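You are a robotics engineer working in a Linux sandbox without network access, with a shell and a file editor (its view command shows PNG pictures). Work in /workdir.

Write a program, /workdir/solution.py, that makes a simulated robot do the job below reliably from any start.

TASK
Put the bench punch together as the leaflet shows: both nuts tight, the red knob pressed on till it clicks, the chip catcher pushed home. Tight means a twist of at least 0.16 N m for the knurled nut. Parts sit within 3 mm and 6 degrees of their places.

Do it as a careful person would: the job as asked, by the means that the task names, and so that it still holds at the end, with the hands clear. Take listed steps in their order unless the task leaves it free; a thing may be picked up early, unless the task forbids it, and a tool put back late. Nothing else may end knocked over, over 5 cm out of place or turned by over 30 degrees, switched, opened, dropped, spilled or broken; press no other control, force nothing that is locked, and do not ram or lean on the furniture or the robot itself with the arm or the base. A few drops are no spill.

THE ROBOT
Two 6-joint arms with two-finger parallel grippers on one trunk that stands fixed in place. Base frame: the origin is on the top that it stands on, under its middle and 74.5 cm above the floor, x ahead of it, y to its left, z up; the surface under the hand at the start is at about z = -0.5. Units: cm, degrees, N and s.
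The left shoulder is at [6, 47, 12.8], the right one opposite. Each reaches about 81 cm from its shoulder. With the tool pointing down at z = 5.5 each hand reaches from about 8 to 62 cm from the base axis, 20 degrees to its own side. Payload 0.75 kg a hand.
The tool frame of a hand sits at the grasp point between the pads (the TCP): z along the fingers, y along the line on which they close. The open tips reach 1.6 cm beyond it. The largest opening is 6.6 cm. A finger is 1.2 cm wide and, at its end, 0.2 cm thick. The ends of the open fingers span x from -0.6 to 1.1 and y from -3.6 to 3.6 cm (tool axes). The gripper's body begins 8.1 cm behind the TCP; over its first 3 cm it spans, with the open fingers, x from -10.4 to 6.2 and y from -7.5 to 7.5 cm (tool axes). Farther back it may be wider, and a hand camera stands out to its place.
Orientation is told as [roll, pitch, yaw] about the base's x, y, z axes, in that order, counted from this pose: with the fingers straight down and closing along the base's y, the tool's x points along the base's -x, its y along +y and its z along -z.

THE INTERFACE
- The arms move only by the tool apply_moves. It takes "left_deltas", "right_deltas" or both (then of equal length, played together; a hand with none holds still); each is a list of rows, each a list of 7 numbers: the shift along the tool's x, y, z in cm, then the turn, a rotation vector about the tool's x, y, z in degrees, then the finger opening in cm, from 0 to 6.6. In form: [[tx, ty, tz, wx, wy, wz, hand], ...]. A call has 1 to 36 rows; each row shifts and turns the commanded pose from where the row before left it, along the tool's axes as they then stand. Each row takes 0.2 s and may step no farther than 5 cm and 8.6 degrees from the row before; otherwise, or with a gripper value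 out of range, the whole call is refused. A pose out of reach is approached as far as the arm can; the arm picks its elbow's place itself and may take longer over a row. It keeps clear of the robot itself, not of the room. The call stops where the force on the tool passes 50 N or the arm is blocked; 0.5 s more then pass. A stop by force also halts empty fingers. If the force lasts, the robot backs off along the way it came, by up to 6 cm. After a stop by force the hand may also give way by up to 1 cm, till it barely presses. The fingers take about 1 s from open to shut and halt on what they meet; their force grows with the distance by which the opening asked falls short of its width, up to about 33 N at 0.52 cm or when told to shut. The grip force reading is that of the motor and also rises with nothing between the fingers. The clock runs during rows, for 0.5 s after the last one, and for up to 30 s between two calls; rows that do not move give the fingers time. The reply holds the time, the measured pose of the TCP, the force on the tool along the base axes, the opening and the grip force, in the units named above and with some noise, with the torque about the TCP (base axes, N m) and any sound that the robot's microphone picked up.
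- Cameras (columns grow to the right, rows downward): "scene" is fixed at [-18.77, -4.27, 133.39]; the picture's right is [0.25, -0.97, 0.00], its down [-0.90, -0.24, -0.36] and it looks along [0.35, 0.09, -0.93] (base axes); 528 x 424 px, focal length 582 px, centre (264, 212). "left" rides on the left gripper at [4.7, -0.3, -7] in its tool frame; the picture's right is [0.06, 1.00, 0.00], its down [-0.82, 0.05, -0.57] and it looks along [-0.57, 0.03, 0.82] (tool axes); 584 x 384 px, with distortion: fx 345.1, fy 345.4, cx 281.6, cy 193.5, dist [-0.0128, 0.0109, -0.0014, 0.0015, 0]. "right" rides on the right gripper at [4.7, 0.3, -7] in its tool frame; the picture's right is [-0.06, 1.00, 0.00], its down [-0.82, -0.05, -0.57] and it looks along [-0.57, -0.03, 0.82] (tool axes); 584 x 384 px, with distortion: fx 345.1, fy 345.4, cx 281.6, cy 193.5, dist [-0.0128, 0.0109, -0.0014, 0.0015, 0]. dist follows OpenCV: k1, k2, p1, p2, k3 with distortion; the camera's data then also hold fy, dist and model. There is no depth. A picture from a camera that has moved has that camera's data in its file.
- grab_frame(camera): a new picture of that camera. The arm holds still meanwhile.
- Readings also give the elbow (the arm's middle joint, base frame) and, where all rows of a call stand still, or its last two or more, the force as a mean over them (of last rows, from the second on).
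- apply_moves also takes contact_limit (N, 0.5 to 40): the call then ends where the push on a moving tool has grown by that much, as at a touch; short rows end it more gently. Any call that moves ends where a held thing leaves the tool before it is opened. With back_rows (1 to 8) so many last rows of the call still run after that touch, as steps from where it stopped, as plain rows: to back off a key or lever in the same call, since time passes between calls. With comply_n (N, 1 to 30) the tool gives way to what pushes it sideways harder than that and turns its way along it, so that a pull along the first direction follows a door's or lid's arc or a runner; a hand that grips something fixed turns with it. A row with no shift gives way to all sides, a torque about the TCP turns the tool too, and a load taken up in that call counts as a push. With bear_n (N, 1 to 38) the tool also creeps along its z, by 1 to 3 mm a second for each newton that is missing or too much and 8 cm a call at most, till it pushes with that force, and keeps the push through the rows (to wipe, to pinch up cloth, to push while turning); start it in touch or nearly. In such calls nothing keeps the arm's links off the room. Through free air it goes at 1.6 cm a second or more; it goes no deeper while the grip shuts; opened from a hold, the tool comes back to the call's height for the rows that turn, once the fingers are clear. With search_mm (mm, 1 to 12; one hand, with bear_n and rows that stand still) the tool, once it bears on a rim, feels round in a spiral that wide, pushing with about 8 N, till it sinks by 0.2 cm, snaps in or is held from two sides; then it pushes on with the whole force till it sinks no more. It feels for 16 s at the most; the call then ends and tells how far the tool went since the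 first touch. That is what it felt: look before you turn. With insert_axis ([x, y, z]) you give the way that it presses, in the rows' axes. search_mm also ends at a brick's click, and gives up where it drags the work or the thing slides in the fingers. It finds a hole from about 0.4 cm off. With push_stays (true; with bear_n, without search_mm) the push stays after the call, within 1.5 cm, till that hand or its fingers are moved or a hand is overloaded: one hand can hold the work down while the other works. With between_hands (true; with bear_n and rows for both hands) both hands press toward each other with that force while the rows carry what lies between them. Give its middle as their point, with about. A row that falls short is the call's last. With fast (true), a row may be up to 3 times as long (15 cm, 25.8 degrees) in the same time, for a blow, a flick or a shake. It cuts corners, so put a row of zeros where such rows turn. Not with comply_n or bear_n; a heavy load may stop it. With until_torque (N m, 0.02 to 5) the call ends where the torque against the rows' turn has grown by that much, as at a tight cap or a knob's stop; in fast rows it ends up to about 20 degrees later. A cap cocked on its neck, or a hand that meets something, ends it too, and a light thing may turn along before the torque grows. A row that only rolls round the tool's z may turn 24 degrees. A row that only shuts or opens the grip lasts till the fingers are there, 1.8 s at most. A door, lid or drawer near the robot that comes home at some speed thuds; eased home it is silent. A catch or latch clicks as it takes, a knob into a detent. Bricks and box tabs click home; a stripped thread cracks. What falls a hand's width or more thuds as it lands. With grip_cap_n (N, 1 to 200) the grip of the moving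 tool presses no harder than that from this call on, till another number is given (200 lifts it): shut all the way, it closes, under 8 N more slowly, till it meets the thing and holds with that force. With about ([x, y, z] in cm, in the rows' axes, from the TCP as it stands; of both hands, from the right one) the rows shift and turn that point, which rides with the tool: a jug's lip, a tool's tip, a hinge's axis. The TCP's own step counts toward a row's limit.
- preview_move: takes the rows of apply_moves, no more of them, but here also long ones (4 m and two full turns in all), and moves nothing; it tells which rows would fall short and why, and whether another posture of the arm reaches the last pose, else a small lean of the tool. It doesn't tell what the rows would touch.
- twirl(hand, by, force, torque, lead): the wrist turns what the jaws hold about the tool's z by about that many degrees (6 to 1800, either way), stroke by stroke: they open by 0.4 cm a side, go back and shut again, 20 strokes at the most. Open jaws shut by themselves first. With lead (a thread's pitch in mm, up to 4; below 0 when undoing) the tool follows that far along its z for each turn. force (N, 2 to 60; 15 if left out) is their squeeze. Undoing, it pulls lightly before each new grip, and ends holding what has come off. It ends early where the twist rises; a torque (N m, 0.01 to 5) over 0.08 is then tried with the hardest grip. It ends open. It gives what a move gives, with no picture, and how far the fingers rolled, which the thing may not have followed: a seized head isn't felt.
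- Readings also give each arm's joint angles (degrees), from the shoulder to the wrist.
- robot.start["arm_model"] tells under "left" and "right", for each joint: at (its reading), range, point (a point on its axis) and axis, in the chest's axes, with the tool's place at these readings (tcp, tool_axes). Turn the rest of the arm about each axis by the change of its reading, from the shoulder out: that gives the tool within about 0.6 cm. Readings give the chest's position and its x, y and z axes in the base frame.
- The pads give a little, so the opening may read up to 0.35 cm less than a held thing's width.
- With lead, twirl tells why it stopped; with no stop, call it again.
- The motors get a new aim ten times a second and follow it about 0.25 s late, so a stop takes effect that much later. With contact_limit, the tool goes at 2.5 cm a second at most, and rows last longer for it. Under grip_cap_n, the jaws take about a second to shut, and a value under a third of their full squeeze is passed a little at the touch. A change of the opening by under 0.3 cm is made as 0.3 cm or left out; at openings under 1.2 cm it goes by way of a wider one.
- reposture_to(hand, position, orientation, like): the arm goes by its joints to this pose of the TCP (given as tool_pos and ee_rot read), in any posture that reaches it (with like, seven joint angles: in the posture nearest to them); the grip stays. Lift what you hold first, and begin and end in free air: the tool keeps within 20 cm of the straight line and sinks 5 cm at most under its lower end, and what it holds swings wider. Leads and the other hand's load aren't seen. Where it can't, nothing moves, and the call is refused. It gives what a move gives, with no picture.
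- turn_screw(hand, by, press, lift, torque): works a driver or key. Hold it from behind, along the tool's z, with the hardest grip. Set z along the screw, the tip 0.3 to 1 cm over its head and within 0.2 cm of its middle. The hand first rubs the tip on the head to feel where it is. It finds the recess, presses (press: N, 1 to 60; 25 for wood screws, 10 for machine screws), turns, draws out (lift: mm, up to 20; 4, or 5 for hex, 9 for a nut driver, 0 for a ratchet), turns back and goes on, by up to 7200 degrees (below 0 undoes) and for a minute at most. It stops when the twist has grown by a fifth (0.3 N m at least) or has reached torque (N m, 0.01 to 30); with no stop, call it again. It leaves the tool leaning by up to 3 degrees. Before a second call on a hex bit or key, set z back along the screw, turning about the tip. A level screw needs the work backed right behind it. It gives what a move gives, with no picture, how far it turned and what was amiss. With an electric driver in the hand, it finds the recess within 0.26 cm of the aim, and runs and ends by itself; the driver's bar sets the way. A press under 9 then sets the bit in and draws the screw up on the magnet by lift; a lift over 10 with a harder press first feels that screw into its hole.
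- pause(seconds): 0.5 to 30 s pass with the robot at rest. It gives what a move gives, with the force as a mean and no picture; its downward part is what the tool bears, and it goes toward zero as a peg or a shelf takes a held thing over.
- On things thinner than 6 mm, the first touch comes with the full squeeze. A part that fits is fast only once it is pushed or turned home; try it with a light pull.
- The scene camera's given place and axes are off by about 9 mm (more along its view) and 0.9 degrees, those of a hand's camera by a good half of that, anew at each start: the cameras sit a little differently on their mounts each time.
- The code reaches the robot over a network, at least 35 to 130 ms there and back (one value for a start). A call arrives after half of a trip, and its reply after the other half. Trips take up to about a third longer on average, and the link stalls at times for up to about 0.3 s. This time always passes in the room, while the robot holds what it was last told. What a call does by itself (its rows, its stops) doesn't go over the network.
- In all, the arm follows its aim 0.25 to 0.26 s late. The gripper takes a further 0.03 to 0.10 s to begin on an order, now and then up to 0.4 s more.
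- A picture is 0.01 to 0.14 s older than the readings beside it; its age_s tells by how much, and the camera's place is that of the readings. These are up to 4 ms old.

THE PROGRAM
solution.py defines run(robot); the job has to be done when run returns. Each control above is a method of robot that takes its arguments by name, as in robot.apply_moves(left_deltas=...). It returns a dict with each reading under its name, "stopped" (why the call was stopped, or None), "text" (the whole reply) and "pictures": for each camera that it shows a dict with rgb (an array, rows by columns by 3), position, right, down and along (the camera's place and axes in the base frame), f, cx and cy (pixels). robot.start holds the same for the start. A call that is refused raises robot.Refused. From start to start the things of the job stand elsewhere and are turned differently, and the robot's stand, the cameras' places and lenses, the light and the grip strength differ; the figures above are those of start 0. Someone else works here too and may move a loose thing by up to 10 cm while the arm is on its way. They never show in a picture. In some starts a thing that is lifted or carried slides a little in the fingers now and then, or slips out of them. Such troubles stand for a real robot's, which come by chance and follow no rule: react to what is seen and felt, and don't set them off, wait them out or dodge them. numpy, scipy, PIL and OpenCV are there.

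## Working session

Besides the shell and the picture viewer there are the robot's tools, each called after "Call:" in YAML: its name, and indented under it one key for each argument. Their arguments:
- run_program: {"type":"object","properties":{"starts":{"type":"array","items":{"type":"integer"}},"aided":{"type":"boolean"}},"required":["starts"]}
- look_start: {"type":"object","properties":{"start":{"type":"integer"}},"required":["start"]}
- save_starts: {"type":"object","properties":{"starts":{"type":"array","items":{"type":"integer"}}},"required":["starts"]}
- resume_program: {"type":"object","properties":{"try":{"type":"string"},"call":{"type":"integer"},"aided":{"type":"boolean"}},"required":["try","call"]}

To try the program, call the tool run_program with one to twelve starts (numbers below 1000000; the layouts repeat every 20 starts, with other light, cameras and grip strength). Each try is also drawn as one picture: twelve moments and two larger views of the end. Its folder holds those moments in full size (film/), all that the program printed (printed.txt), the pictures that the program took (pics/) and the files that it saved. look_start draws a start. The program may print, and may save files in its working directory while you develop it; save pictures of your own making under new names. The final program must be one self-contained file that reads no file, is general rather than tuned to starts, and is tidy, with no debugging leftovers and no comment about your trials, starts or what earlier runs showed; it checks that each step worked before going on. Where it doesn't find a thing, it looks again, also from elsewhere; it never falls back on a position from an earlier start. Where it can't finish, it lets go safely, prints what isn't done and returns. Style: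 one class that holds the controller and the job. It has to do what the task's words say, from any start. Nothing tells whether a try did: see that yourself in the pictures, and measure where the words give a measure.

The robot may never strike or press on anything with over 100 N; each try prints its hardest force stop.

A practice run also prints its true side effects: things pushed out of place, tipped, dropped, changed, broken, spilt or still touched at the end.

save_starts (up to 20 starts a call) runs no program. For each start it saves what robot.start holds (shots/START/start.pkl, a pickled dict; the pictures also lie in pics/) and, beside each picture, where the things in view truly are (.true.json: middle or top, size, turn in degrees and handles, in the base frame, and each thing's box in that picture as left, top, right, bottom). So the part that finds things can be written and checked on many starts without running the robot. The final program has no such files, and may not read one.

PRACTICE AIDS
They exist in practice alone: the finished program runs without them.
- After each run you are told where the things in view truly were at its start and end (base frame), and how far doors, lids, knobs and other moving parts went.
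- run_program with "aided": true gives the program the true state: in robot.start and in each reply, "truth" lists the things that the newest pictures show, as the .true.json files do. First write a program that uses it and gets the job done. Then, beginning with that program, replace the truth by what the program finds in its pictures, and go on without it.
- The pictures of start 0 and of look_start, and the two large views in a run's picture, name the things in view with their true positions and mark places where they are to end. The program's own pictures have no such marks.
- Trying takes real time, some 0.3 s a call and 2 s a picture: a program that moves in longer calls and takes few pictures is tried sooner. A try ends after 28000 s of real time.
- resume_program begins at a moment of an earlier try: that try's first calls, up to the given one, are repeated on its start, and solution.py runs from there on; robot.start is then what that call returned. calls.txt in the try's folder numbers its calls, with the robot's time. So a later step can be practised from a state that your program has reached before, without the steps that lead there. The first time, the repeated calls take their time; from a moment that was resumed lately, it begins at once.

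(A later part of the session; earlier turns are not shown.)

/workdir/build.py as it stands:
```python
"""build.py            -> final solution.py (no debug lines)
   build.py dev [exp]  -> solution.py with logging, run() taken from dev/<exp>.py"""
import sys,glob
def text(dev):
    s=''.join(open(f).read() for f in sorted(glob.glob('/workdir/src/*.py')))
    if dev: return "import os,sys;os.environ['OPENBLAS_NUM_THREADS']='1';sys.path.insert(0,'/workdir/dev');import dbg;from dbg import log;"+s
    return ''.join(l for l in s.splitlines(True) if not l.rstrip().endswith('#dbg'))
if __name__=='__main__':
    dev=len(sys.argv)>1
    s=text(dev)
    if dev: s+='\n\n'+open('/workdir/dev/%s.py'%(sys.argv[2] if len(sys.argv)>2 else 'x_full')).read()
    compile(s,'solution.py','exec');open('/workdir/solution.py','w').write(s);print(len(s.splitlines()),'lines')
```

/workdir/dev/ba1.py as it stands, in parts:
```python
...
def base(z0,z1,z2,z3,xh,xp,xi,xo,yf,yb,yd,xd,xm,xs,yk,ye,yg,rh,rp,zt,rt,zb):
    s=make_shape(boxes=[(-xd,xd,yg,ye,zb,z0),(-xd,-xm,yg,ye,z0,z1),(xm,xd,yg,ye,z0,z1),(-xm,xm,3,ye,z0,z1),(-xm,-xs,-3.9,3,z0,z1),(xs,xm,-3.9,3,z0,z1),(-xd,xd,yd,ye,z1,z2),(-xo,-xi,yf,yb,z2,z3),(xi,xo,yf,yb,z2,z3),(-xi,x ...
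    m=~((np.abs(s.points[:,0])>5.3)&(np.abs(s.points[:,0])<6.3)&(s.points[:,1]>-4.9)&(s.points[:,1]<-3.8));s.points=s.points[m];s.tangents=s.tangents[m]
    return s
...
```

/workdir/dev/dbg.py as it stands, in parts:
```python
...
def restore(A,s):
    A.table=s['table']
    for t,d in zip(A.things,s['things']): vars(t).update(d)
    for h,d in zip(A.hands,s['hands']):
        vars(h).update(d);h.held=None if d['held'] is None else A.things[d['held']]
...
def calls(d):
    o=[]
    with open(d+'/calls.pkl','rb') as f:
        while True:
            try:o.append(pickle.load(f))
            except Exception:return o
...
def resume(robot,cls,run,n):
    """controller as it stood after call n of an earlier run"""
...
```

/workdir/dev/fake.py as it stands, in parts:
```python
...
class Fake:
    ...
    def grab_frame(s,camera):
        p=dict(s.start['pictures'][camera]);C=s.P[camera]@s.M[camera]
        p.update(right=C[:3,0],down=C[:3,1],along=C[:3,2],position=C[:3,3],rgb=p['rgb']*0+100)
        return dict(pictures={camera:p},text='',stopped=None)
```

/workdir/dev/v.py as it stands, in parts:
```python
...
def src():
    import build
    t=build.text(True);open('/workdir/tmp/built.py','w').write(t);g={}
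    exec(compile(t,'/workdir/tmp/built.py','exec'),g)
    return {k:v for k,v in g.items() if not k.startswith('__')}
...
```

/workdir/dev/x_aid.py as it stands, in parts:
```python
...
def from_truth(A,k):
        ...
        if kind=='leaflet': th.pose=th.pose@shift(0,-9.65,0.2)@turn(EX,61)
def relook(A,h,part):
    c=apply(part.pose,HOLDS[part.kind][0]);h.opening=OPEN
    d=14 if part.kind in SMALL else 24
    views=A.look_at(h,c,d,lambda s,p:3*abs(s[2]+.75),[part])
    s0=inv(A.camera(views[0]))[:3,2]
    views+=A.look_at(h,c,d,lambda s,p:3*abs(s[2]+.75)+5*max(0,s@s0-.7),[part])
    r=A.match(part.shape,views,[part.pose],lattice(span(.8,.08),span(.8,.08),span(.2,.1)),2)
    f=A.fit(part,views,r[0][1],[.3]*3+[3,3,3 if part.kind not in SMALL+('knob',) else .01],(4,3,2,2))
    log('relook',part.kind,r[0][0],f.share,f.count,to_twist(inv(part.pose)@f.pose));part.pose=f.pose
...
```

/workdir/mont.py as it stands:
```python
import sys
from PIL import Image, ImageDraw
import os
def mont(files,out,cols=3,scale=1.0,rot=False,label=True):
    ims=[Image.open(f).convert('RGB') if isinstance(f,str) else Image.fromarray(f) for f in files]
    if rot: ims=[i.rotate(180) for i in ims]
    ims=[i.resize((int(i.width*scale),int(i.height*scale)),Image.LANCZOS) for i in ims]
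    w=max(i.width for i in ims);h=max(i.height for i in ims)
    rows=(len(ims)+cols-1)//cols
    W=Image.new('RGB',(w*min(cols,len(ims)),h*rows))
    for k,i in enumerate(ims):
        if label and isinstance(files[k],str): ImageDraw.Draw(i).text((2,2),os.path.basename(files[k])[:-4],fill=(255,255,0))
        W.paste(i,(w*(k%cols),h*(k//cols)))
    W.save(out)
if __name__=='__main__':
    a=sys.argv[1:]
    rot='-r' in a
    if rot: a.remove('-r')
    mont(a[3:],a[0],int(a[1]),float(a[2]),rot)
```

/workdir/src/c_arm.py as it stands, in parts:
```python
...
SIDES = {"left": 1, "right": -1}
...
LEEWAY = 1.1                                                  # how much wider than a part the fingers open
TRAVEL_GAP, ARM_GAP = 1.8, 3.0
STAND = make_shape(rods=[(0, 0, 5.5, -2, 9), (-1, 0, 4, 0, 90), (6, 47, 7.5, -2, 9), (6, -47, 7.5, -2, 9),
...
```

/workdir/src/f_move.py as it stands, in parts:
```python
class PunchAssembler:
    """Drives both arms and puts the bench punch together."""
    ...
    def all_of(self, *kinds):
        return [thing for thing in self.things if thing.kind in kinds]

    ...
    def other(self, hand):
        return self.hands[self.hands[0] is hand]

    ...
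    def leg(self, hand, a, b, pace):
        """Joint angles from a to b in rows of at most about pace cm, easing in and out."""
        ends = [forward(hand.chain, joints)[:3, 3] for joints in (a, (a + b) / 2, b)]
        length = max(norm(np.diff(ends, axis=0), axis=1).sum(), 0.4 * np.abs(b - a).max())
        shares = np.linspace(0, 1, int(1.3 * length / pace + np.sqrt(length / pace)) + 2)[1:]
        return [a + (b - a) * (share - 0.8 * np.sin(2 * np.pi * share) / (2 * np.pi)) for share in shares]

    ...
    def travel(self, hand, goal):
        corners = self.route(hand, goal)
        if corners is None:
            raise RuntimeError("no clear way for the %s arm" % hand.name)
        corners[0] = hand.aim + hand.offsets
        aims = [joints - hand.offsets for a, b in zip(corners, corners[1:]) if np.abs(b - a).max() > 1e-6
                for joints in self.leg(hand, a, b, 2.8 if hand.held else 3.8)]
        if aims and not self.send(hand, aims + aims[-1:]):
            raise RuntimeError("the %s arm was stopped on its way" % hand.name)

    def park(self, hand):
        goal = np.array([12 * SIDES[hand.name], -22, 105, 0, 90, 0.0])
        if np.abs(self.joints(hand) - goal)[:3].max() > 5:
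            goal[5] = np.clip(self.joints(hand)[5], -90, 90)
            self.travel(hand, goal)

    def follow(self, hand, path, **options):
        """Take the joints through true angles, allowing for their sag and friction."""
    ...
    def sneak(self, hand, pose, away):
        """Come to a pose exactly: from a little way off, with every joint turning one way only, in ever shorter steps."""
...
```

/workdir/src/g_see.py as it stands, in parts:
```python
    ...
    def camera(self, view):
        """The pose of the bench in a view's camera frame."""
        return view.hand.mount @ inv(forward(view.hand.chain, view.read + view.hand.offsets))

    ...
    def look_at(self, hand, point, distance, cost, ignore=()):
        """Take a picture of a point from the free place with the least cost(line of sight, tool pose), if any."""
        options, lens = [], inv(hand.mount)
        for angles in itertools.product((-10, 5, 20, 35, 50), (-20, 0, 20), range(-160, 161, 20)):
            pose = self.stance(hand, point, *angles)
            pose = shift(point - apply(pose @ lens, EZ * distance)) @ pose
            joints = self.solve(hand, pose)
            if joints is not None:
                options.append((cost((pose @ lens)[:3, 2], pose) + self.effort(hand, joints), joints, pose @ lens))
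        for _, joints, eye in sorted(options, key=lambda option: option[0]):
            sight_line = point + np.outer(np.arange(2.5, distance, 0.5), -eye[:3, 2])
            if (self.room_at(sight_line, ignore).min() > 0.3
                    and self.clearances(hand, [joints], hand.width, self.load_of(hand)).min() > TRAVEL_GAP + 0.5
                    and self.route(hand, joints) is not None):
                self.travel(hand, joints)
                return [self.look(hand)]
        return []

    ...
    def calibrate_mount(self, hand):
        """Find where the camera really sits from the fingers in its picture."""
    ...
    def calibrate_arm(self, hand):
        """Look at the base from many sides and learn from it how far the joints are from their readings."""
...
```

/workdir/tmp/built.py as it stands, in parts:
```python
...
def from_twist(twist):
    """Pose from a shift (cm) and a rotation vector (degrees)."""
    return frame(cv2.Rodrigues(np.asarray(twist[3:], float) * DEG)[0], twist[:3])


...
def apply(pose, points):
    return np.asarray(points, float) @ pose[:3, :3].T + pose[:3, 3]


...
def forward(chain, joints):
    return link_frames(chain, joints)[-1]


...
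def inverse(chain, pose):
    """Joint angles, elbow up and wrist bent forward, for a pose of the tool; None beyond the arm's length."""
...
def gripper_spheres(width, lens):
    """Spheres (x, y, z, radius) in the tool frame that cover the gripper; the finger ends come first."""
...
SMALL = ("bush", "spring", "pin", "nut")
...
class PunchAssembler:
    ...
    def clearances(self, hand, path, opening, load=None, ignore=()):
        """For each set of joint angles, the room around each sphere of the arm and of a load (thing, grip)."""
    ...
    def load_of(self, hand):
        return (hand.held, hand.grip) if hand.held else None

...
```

```bash
cd /workdir; for r in 006_start0 007_start1 008_start1; do echo == $r; awk '/^def run/{f=1} f' runs/$r/solution.py | cut -c1-200; done; sed -n 1,46p dev/lib0.py | cut -c1-170 | grep -n "def \|dump\|append"
```

```text
== 006_start0
def run(robot):
    d=Dev(robot)
    d.go('left',T(E(0,0,0),[30,35,24]))
    h='right';c=make_chain(robot.start,h)
    d.go(h,T(E(0,0,0),[30,-5,18]))
    def t(name,rows,n):
        o=[]
        for i in range(n):
            r=robot.apply_moves(right_deltas=[list(x)+[6.6] for x in rows]);o.append(np.r_[r['right_tool_pos'],inverse(c,pose(r,h))[[1,2,4]],r['right_wrist_force'][1]])
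        o=np.array(o);o[:,:6]-=o[0,:6]
        print(name)
        for k,nm in enumerate('x y z q2 q4 q6 Fy'.split()):
            if k: print('  ',nm,' '.join('%5.2f'%v for v in o[:,k]))
    Z=[0]*6
    t('zero',[Z],8)
    t('tiny rot',[[0,0,0,0,0,.01]],8)
    t('down .1',[[0,0,.1,0,0,0]],22)
    t('down .1 + still',[[0,0,.1,0,0,0],Z,Z],14)
    t('down .5 slow',[[0,0,.05,0,0,0]]*10,10)
    t('y .05',[[0,0.05,0,0,0,0]],26)
    t('roll .15',[[0,0,0,0.15,0,0]],20)
== 007_start1
def run(robot):
    A=PunchAssembler(robot);L,h=A.hands
    A.park(L)
    rng=np.random.default_rng(1)
    tip=np.array([.35,0,3.]);c=h.chain
    def step(goal,mode):
        q=A.joints(h);P=A.tool(h)
        ep=apply(goal,tip)-apply(P,tip);er=to_twist(goal@inv(P))[3:]
        if mode[0]=='C':
            e=inverse(c,about(apply(goal,tip),turn(-er*(norm(er)<.7),1))@goal)-q
            A.send(h,[h.aim+e*.9]);return
        J=jacobian(c,q);J[:3]+=np.cross(J[3:].T,P[:3,:3]@tip).T;J[:3]*=DEG
        if mode[0]=='J':
            e=np.linalg.solve(J,np.r_[ep,er*(norm(er)>.7)]);act=np.abs(e)*norm(J[:3],axis=0)>.012;act[5]=abs(e[5])>.4
        else:
            W=np.r_[1/.02,1/.02,1/.08,[1/.6]*3];best=None
            for m in itertools.product((0,1),repeat=6):
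                m=np.array(m,bool);e=np.zeros(6)
                if m.any(): e[m]=np.linalg.lstsq(J[:,m]*W[:,None],np.r_[ep,er]*W,rcond=None)[0]
                cost=(((J@e-np.r_[ep,er])*W)**2).sum()+m@[1,1,1.5,.5,.5,.3]
                if best is None or cost<best[0]: best=(cost,e,m)
            _,e,act=best
        s=np.sign(e);d=act*(e+s*np.maximum(.8-s*h.slack,0)*FRICTION_LAG)
        aim=h.aim+d
        if 'k' in mode: A.send(h,[aim+np.eye(6)[5]*1.0,aim])
        else: A.send(h,[aim])
    for mode in ('C','J','S','Jk','Sk'):
        out=[];tail=[]
        for k in range(6):
            goal=shift(28+rng.normal()*3,-7+rng.normal()*3,14.5)@turn(EZ,rng.uniform(0,90))@FINGERS_DOWN
            A.travel(h,A.solve(h,shift(0,0,2)@goal));A.travel(h,A.solve(h,goal))
            es=[]
            for i in range(12):
                step(goal,mode);e=apply(goal,tip)-apply(A.tool(h),tip);es.append(norm(e[:2]))
                if es[-1]<.025 and abs(e[2])<.1: break
            out.append(len(es));print('   ',' '.join('%.0f'%(x*100) for x in es),end=' |')
        print('\n',mode,out)
== 008_start1
def run(robot):
    A=PunchAssembler(robot);L,h=A.hands
    A.park(L)
    rng=np.random.default_rng(1)
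    tip=np.array([.35,0,3.]);c=h.chain
    log=[]
    def slide(offs):
        P=forward(c,h.aim)
        A.send(h,[inverse(c,shift(o)@P) for o in offs]);log.append((h.aim.copy(),h.read.copy(),A.reply['right_joint angles']))
    for mode in ('peck','peckslow','dither'):
        for k in range(5):
            goal=shift(28+rng.normal()*3,-7+rng.normal()*3,14.5)@turn(EZ,rng.uniform(0,90))@FINGERS_DOWN
            A.travel(h,A.solve(h,shift(0,0,2)@goal));A.travel(h,A.solve(h,goal))
            rad=unit((goal[:3,3]-c.shoulder)*[1,1,0]);tan=np.cross(EZ,rad)
            es=[]
            for i in range(7):
                e=apply(goal,tip)-apply(A.tool(h),tip)
                if mode=='peck':
                    offs=[EZ*1.5,EZ*2.5+tan*.8,EZ*2.5+tan*.8,EZ*2.2+tan*.3,EZ*1.5,EZ*.8,EZ*.3,EZ*0]
                    slide([e+o for o in offs])
                elif mode=='peckslow':
                    offs=[EZ*1.5,EZ*2.5+tan*.8,EZ*2.5+tan*.8,EZ*2.2+tan*.3,EZ*1.8+tan*.1]+[EZ*z for z in (1.4,1.1,.8,.6,.45,.3,.2,.1,0,0)]
                    slide([e+o for o in offs])
                else:
                    q=inverse(c,shift(e)@forward(c,h.aim))
                    A.send(h,[q+FRICTION_LAG*a*(-1)**j for j,a in enumerate(np.linspace(2.4,.8,24))]+[q]);log.append((h.aim.copy(),h.read.copy(),A.reply['right_joint angles']))
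                e=apply(goal,tip)-apply(A.tool(h),tip);es.append((e@rad,e@tan,e[2]))
            print(mode,' | '.join('%.0f %.0f %.0f'%tuple(np.array(x)*100) for x in es))
    for d in (tan,rad,-EZ):
        slide([d*1,d*1.5,d*1.8]);p=apply(A.tool(h),tip);o=[]
        for i in range(16):
            slide([d*.02]);o.append((apply(A.tool(h),tip)-p)@np.c_[rad,tan,EZ])
        print(' | '.join('%.0f %.0f %.0f'%tuple(np.array(x)*100) for x in o))
    pickle.dump(log,open('data.pkl','wb'))
    p=robot.grab_frame(camera='right')['pictures']['right'];print({k:v for k,v in p.items() if k!='rgb'});print(A.reply['right_tool_pos'],A.reply['right_ee_rot'],A.reply['right_joint angles'])
4:def E(r,p,y): return Rot.from_euler('xyz',[r,p,y],degrees=True).as_matrix()@R0
5:def T(R,p):
7:def pose(r,h): return T(E(*r[h+'_ee_rot']),r[h+'_tool_pos'])
8:def camT(p): return T(np.c_[p['right'],p['down'],p['along']],p['position'])
10:    def __init__(s,robot):
17:    def th(s,n): return [t for t in s.truth if t['name']==n]
18:    def rows(s,h,A,B,step=2.5,turn=7):
24:            rows.append([float(x) for x in [*(Rc.T@d/n),*(rv/n),s.w[h]]]); Rc=Rc@Rot.from_rotvec(rv/n,degrees=True).as_matrix()
26:    def go(s,h,B,w=None,step=2.5,still=1,**kw):
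32:        s.log.append(dict(h=h,cmd=B.copy(),r={k:v for k,v in r.items() if k not in('pictures',)}))
38:    def pic(s,c,tag=''):
42:        s.pics.append(p);return p
43:    def look(s,h,tgt,dist,R):
46:    def save(s): pickle.dump(dict(log=s.log,pics=s.pics,start=s.robot.start),open('data.pkl','wb'))
```

```bash
cd /workdir; grep -E "^[a-z]|^   (y|z|q4) " runs/006_start0/printed.txt | cut -c1-170 | sed -n 9,30p; cat runs/008_start1/printed.txt | cut -c1-170 | sed -n 6,18p
```

```text
down .1
   y  0.00  0.05  0.10  0.13  0.16  0.16  0.19  0.15  0.12  0.09  0.13  0.13  0.16  0.16  0.19  0.16  0.17  0.13  0.15  0.17  0.20  0.15
   z  0.00  0.00 -0.09 -0.10 -0.10 -0.10 -0.16 -0.40 -0.53 -0.71 -0.82 -0.82 -0.84 -0.92 -0.96 -1.17 -1.22 -1.32 -1.41 -1.45 -1.57 -1.75
   q4  0.00 -0.04  0.20  0.10  0.14  0.14  0.26  0.75  0.99  1.44  1.68  1.68  1.58  1.83  1.77  2.20  2.36  2.59  2.77  2.76  2.91  3.42
down .1 + still
   y  0.00  0.02 -0.01 -0.01 -0.04 -0.06 -0.01 -0.02 -0.02  0.00  0.02  0.03 -0.03 -0.04
   z  0.00 -0.17 -0.37 -0.37 -0.51 -0.67 -0.67 -0.91 -0.97 -1.00 -1.04 -1.08 -1.27 -1.37
   q4  0.00  0.10  0.47  0.47  0.71  1.03  0.99  1.27  1.55  1.62  1.63  1.65  2.07  2.34
down .5 slow
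   y  0.00 -0.01  0.01 -0.01  0.01  0.07  0.04  0.02 -0.01  0.04
   z  0.00 -0.56 -1.01 -1.53 -2.07 -2.54 -3.07 -3.54 -4.12 -4.51
   q4  0.00  0.72  1.38  2.19  2.83  3.30  4.09  4.79  5.61  6.02
y .05
   y  0.00 -0.01 -0.01 -0.01 -0.05 -0.05 -0.07 -0.02  0.04  0.04  0.11  0.18  0.18  0.28  0.34  0.39  0.44  0.48  0.49  0.53  0.56  0.57  0.73  0.73  0.81  0.88
   z  0.00 -0.12 -0.12 -0.12 -0.36 -0.36 -0.50 -0.47 -0.51 -0.51 -0.46 -0.52 -0.52 -0.52 -0.48 -0.44 -0.42 -0.45 -0.44 -0.40 -0.46 -0.51 -0.45 -0.45 -0.48 -0.43
   q4  0.00  0.02  0.02  0.02 -0.04 -0.04  0.05 -0.14 -0.32 -0.32 -0.48 -0.71 -0.71 -1.04 -1.23 -1.47 -1.64 -1.69 -1.73 -1.88 -1.90 -1.94 -2.42 -2.42 -2.63 -2.85
roll .15
   y  0.00  0.09  0.09  0.11  0.11  0.02  0.02  0.02  0.01  0.01  0.01 -0.01  0.04  0.04  0.04  0.03  0.03  0.03  0.04  0.04
   z  0.00  0.02  0.02  0.02  0.02 -0.06 -0.06 -0.06 -0.05 -0.05 -0.05  0.00 -0.04 -0.04 -0.08 -0.06 -0.06 -0.10 -0.10 -0.10
   q4  0.00 -0.78 -0.87 -0.84 -0.84 -1.03 -1.04 -1.04 -1.60 -1.60 -1.60 -2.00 -1.93 -1.93 -2.45 -2.44 -2.44 -2.99 -2.96 -2.96
peckslow -2 -4 22 | 16 9 44 | -5 -8 -25 | -12 -2 -14 | 8 4 15 | -6 5 -16 | 11 0 17
peckslow 4 -46 18 | 2 2 17 | -4 9 -12 | -2 -7 -6 | 5 4 11 | 6 -7 -16 | -5 9 -16
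peckslow 16 -37 113 | -17 -0 -44 | 7 -3 25 | -9 0 -19 | 13 -0 30 | -2 8 -17 | -2 -13 -5
peckslow -9 -22 -2 | -6 -3 2 | -8 -3 -11 | 5 9 9 | 3 -3 7 | -5 -9 -12 | -3 5 0
peckslow 2 -4 37 | 0 13 -1 | -1 -7 4 | 2 6 8 | 1 -12 -10 | 1 6 4 | 1 -2 -6
dither 15 -18 46 | -9 -6 -32 | 3 24 25 | 2 -2 -6 | -20 11 -73 | 18 -5 35 | 2 -18 32
dither -13 -3 -72 | 18 -15 19 | 5 15 -23 | 19 -7 28 | -40 4 -63 | 8 8 60 | 10 -4 7
dither 5 -23 -4 | 20 26 -38 | -21 16 43 | 8 4 -3 | -2 -8 28 | -15 -11 -15 | 16 11 -15
dither 3 -16 60 | 17 -1 -12 | 7 -3 37 | -13 -8 -43 | -7 4 23 | -3 14 -0 | 4 -18 -11
dither 23 -19 4 | -26 18 -7 | 15 -12 18 | 4 2 -15 | -9 13 7 | -8 -11 1 | 14 -8 -2
0 0 0 | 6 -1 1 | 8 -0 1 | 8 -0 1 | 8 -0 1 | 9 0 1 | 9 0 1 | 9 0 1 | 8 6 1 | 10 9 1 | 9 8 1 | 9 9 1 | 9 9 1 | 9 9 1 | 12 14 1 | 10 19 -0
5 0 4 | 4 0 4 | 4 0 4 | 4 0 4 | 13 -1 8 | 15 -0 3 | 15 -1 3 | 23 -2 -2 | 23 -2 -1 | 23 -2 -1 | 23 -2 -1 | 37 1 5 | 38 1 5 | 38 1 5 | 38 1 1 | 38 1 1
-0 2 -3 | 1 3 -3 | 2 4 -14 | 1 3 -26 | 1 3 -26 | 1 3 -26 | 1 3 -26 | 1 4 -36 | 2 5 -36 | 0 5 -40 | -1 4 -47 | -6 2 -70 | -6 2 -71 | -1 2 -71 | -1 2 -71 | -1 2 -71
```

```bash
cd /workdir/dev && cat > moved.py <<'E'
"""print truth changes over a run"""
import sys,dbg,numpy as np
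C=dbg.calls('/workdir/runs/'+sys.argv[1]);last={}
for c in C:
    for t in c['reply'].get('truth') or []:
        k=dbg.KIND[t['name']]
        if len(sys.argv)>2 and k not in sys.argv[2:]: continue
        p=np.array(t['centre'])
        if all(np.abs(p-o).max()>.25 for o in last.get(k,[])):
            print(c['n'],k,t['centre'],t['yaw'],t['tilt']);last.setdefault(k,[]).append(p)
E
python3 moved.py 009_start27 base; python3 moved.py 010_start27 base; cd ../runs/010_start27/pics; python3 /workdir/mont.py -r /workdir/tmp/a.png 3 0.8 383_left.png 410_left.png 419_left.png 421_left.png 425_right.png 427_right.png
```

```text
0 base [29.4, 2.9, 5.3] -177.0 0
0 base [29.4, 2.9, 5.3] -177.0 0
381 base [30.4, 3.3, 5.3] -178.0 0
```

View /workdir/tmp/a.png

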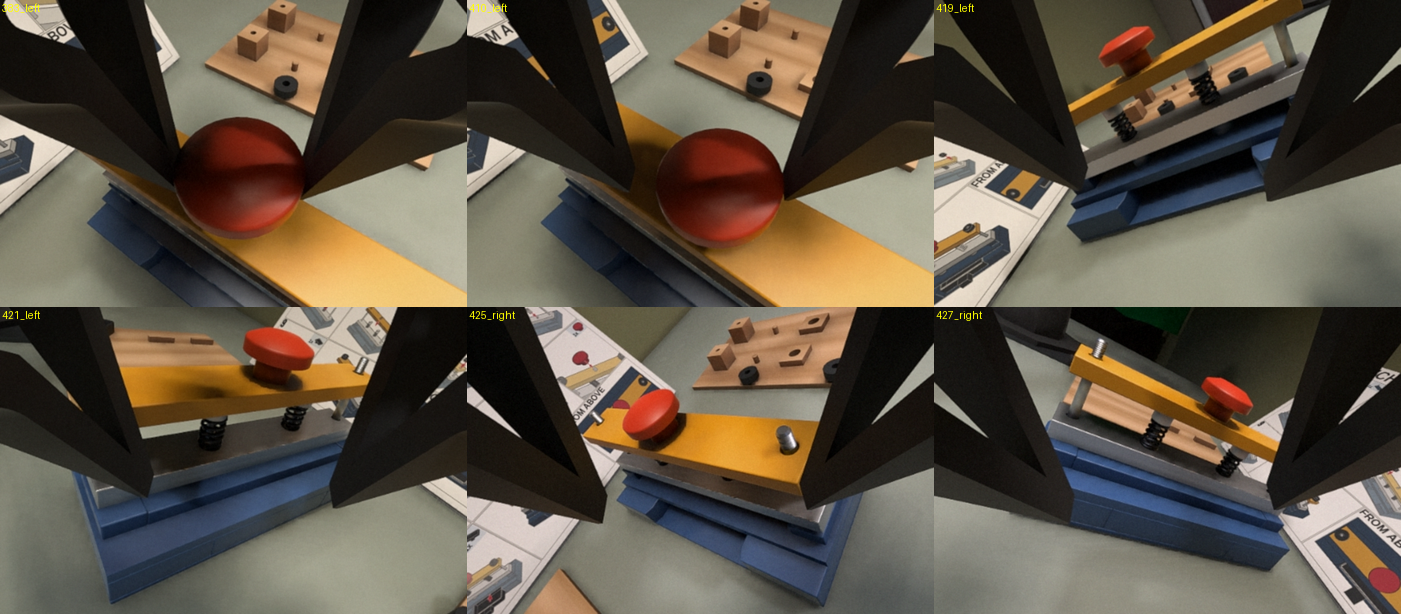

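```bash
cd /workdir/dev && cat >> v.py <<'E'
class Still:
    Refused=ValueError
    def __init__(s,start): s.start=start
def at(run,n,G):
    """controller as it stood before call n"""
    import dbg
    C=dbg.calls('/workdir/runs/'+run);first=C[0].get('first') or C[0]['reply']
    A=G['PunchAssembler'](Still(first));c=[c for c in C if c['n']==n][0];dbg.restore(A,pickle.loads(c['state']));dbg._S['echo']=True
    return A,c,C
E
cat > path.py <<'E'
from v import *
G=src();globals().update(G)
A,c,C=at(sys.argv[1],int(sys.argv[2]),G)
side=[k for k in c['kw'] if 'deltas' in k][0].split('_')[0];h=A.hands[side=='right']
P=forward(h.chain,h.read);path=[]
for r in c['kw'][side+'_deltas']:
    P=P@from_twist(r[:6]);path.append(inverse(h.chain,P)+h.offsets)
R=A.clearances(h,path,h.width,A.load_of(h));S=gripper_spheres(h.width,inv(h.mount)[:3,3])
for q,r in zip(path,R):
    i=r.argmin();print(q.round(0),'%.2f'%r.min(),i,S[i] if i<len(S) else '',apply(inv(A.base.pose)@forward(h.chain,q),S[min(i,len(S)-1),:3]).round(1))
print(c['reply']['text'][:0],c['reply'][side+'_joint angles'],c['reply']['time'])
E
sed -n '375,386p' ../runs/010_start27/calls.txt; python3 path.py 010_start27 380; python3 path.py 010_start27 379 | tail -12
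```

```text
375 540.1 s apply_moves
376 548.1 s apply_moves
377 548.9 s apply_moves
378 549.0 s grab_frame
379 556.5 s apply_moves
380 556.5 s grab_frame
381 563.7 s apply_moves
382 570.9 s apply_moves
383 571.0 s grab_frame
384 577.8 s apply_moves
385 577.9 s grab_frame
386 584.5 s apply_moves
[ -77.   22.   83.   29.   72. -105.] 1.57 5 [0.774 3.432 1.42  0.12 ] [ 5.1 -3.2 11.8]
[ -78.   25.   78.   28.   75. -109.] 0.95 5 [0.774 3.432 1.42  0.12 ] [ 5.6 -1.9 11.8]
[ -78.   28.   73.   27.   78. -113.] 0.90 5 [0.774 3.432 1.42  0.12 ] [ 6.1 -0.5 11.7]
[ -78.   30.   68.   26.   81. -116.] 0.75 5 [0.774 3.432 1.42  0.12 ] [ 6.7  0.7 11.6]
[ -78.   33.   63.   25.   83. -120.] 0.61 5 [0.774 3.432 1.42  0.12 ] [ 7.3  1.9 11.5]
[ -79.   38.   55.   23.   88. -126.] 1.20 1 [-0.033  3.432  1.42   0.12 ] [ 7.8  3.2 11.4]
[ -79.   41.   49.   22.   91. -131.] 2.11 13 [-0.201  3.667  0.55   0.268] [ 9.   4.1 11.8]
[ -79.   44.   46.   21.   93. -134.] 2.66 19 [-0.327  3.843 -0.1    0.379] [ 9.9  4.7 12.2]
[ -80.   45.   43.   20.   95. -135.] 2.94 19 [-0.327  3.843 -0.1    0.379] [10.3  5.1 12. ]
[ -80.   46.   42.   20.   95. -136.] 3.10 19 [-0.327  3.843 -0.1    0.379] [10.5  5.3 11.9]
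[ -80.   46.   42.   20.   95. -136.] 3.10 19 [-0.327  3.843 -0.1    0.379] [10.5  5.3 11.9]
 [81.3, 46.0, 0.0, 42.4, -23.2, 95.1, 137.2] 556.5Traceback (most recent call last):
  File "/workdir/dev/path.py", line 4, in <module>
    side=[k for k in c['kw'] if 'deltas' in k][0].split('_')[0];h=A.hands[side=='right']
         ~~~~~~~~~~~~~~~~~~~~~~~~~~~~~~~~~~~~~^^^
IndexError: list index out of range
```

```bash
cd /workdir
python3 - <<'E'
s=open('src/f_move.py').read()
old=s[s.index("        corners[0] = hand.aim + hand.offsets"):s.index("            raise RuntimeError(\"the %s arm was stopped")]
s=s.replace(old,'''        path = [joints for a, b in zip(corners, corners[1:]) if np.abs(b - a).max() > 1e-6
                for joints in self.leg(hand, a, b, 2.8 if hand.held else 3.8)]
        if path and not self.follow(hand, path):
''')
open('src/f_move.py','w').write(s)
s=open('src/c_arm.py').read().replace("TRAVEL_GAP, ARM_GAP = 1.8, 3.0","TRAVEL_GAP, ARM_GAP = 2.6, 3.0");open('src/c_arm.py','w').write(s)
s=open('src/g_see.py').read().replace(".min() > TRAVEL_GAP + 0.5",".min() > TRAVEL_GAP");open('src/g_see.py','w').write(s)
x=open('dev/x_aid.py').read()
head=x[:x.index('def relook')]
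open('dev/x_data.py','w').write(head+'''
def run(robot):
    robot=dbg.Spy(robot);A=PunchAssembler(robot);dbg._S['A']=A;k=int(os.getcwd().split('start')[-1])
    try:
        for h in A.hands: A.calibrate_mount(h)
        for h in A.hands:
            A.park(A.other(h));A.calibrate_arm(h);s=SIDES[h.name]
            for x,y in ((15,14),(28,14),(41,14),(41,27),(28,27),(15,27),(20,38),(30,40),(41,40)):
                v=A.look_at(h,np.array([x,y*s,A.table]),29,lambda s,p:6*abs(s[2]+.9));log('VIEW survey',len(v))
        A.park(h);robot.grab_frame(camera='scene')
        from_truth(A,k)
        for h in A.hands[::-1]:
            A.park(A.other(h))
            for part in A.all_of(*(SMALL if h.name=='right' else ('guide','bar','knob','catcher'))):
                c=apply(part.pose,[0,0,1.5 if part.kind=='pin' else .8]);d=15 if part.kind in SMALL+('knob',) else 24
                views=A.look_at(h,c,d,lambda s,p:3*abs(s[2]+.75),[part])
                if views:
                    s0=inv(A.camera(views[0]))[:3,2]
                    views+=A.look_at(h,c,d,lambda s,p:3*abs(s[2]+.75)+5*max(0,s@s0-.7),[part])
                log('VIEW',part.kind,len(views),c)
    except Exception: log(traceback.format_exc());print('EXC')
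''')
E
python3 build.py dev x_data
```

```text
941 lines
```

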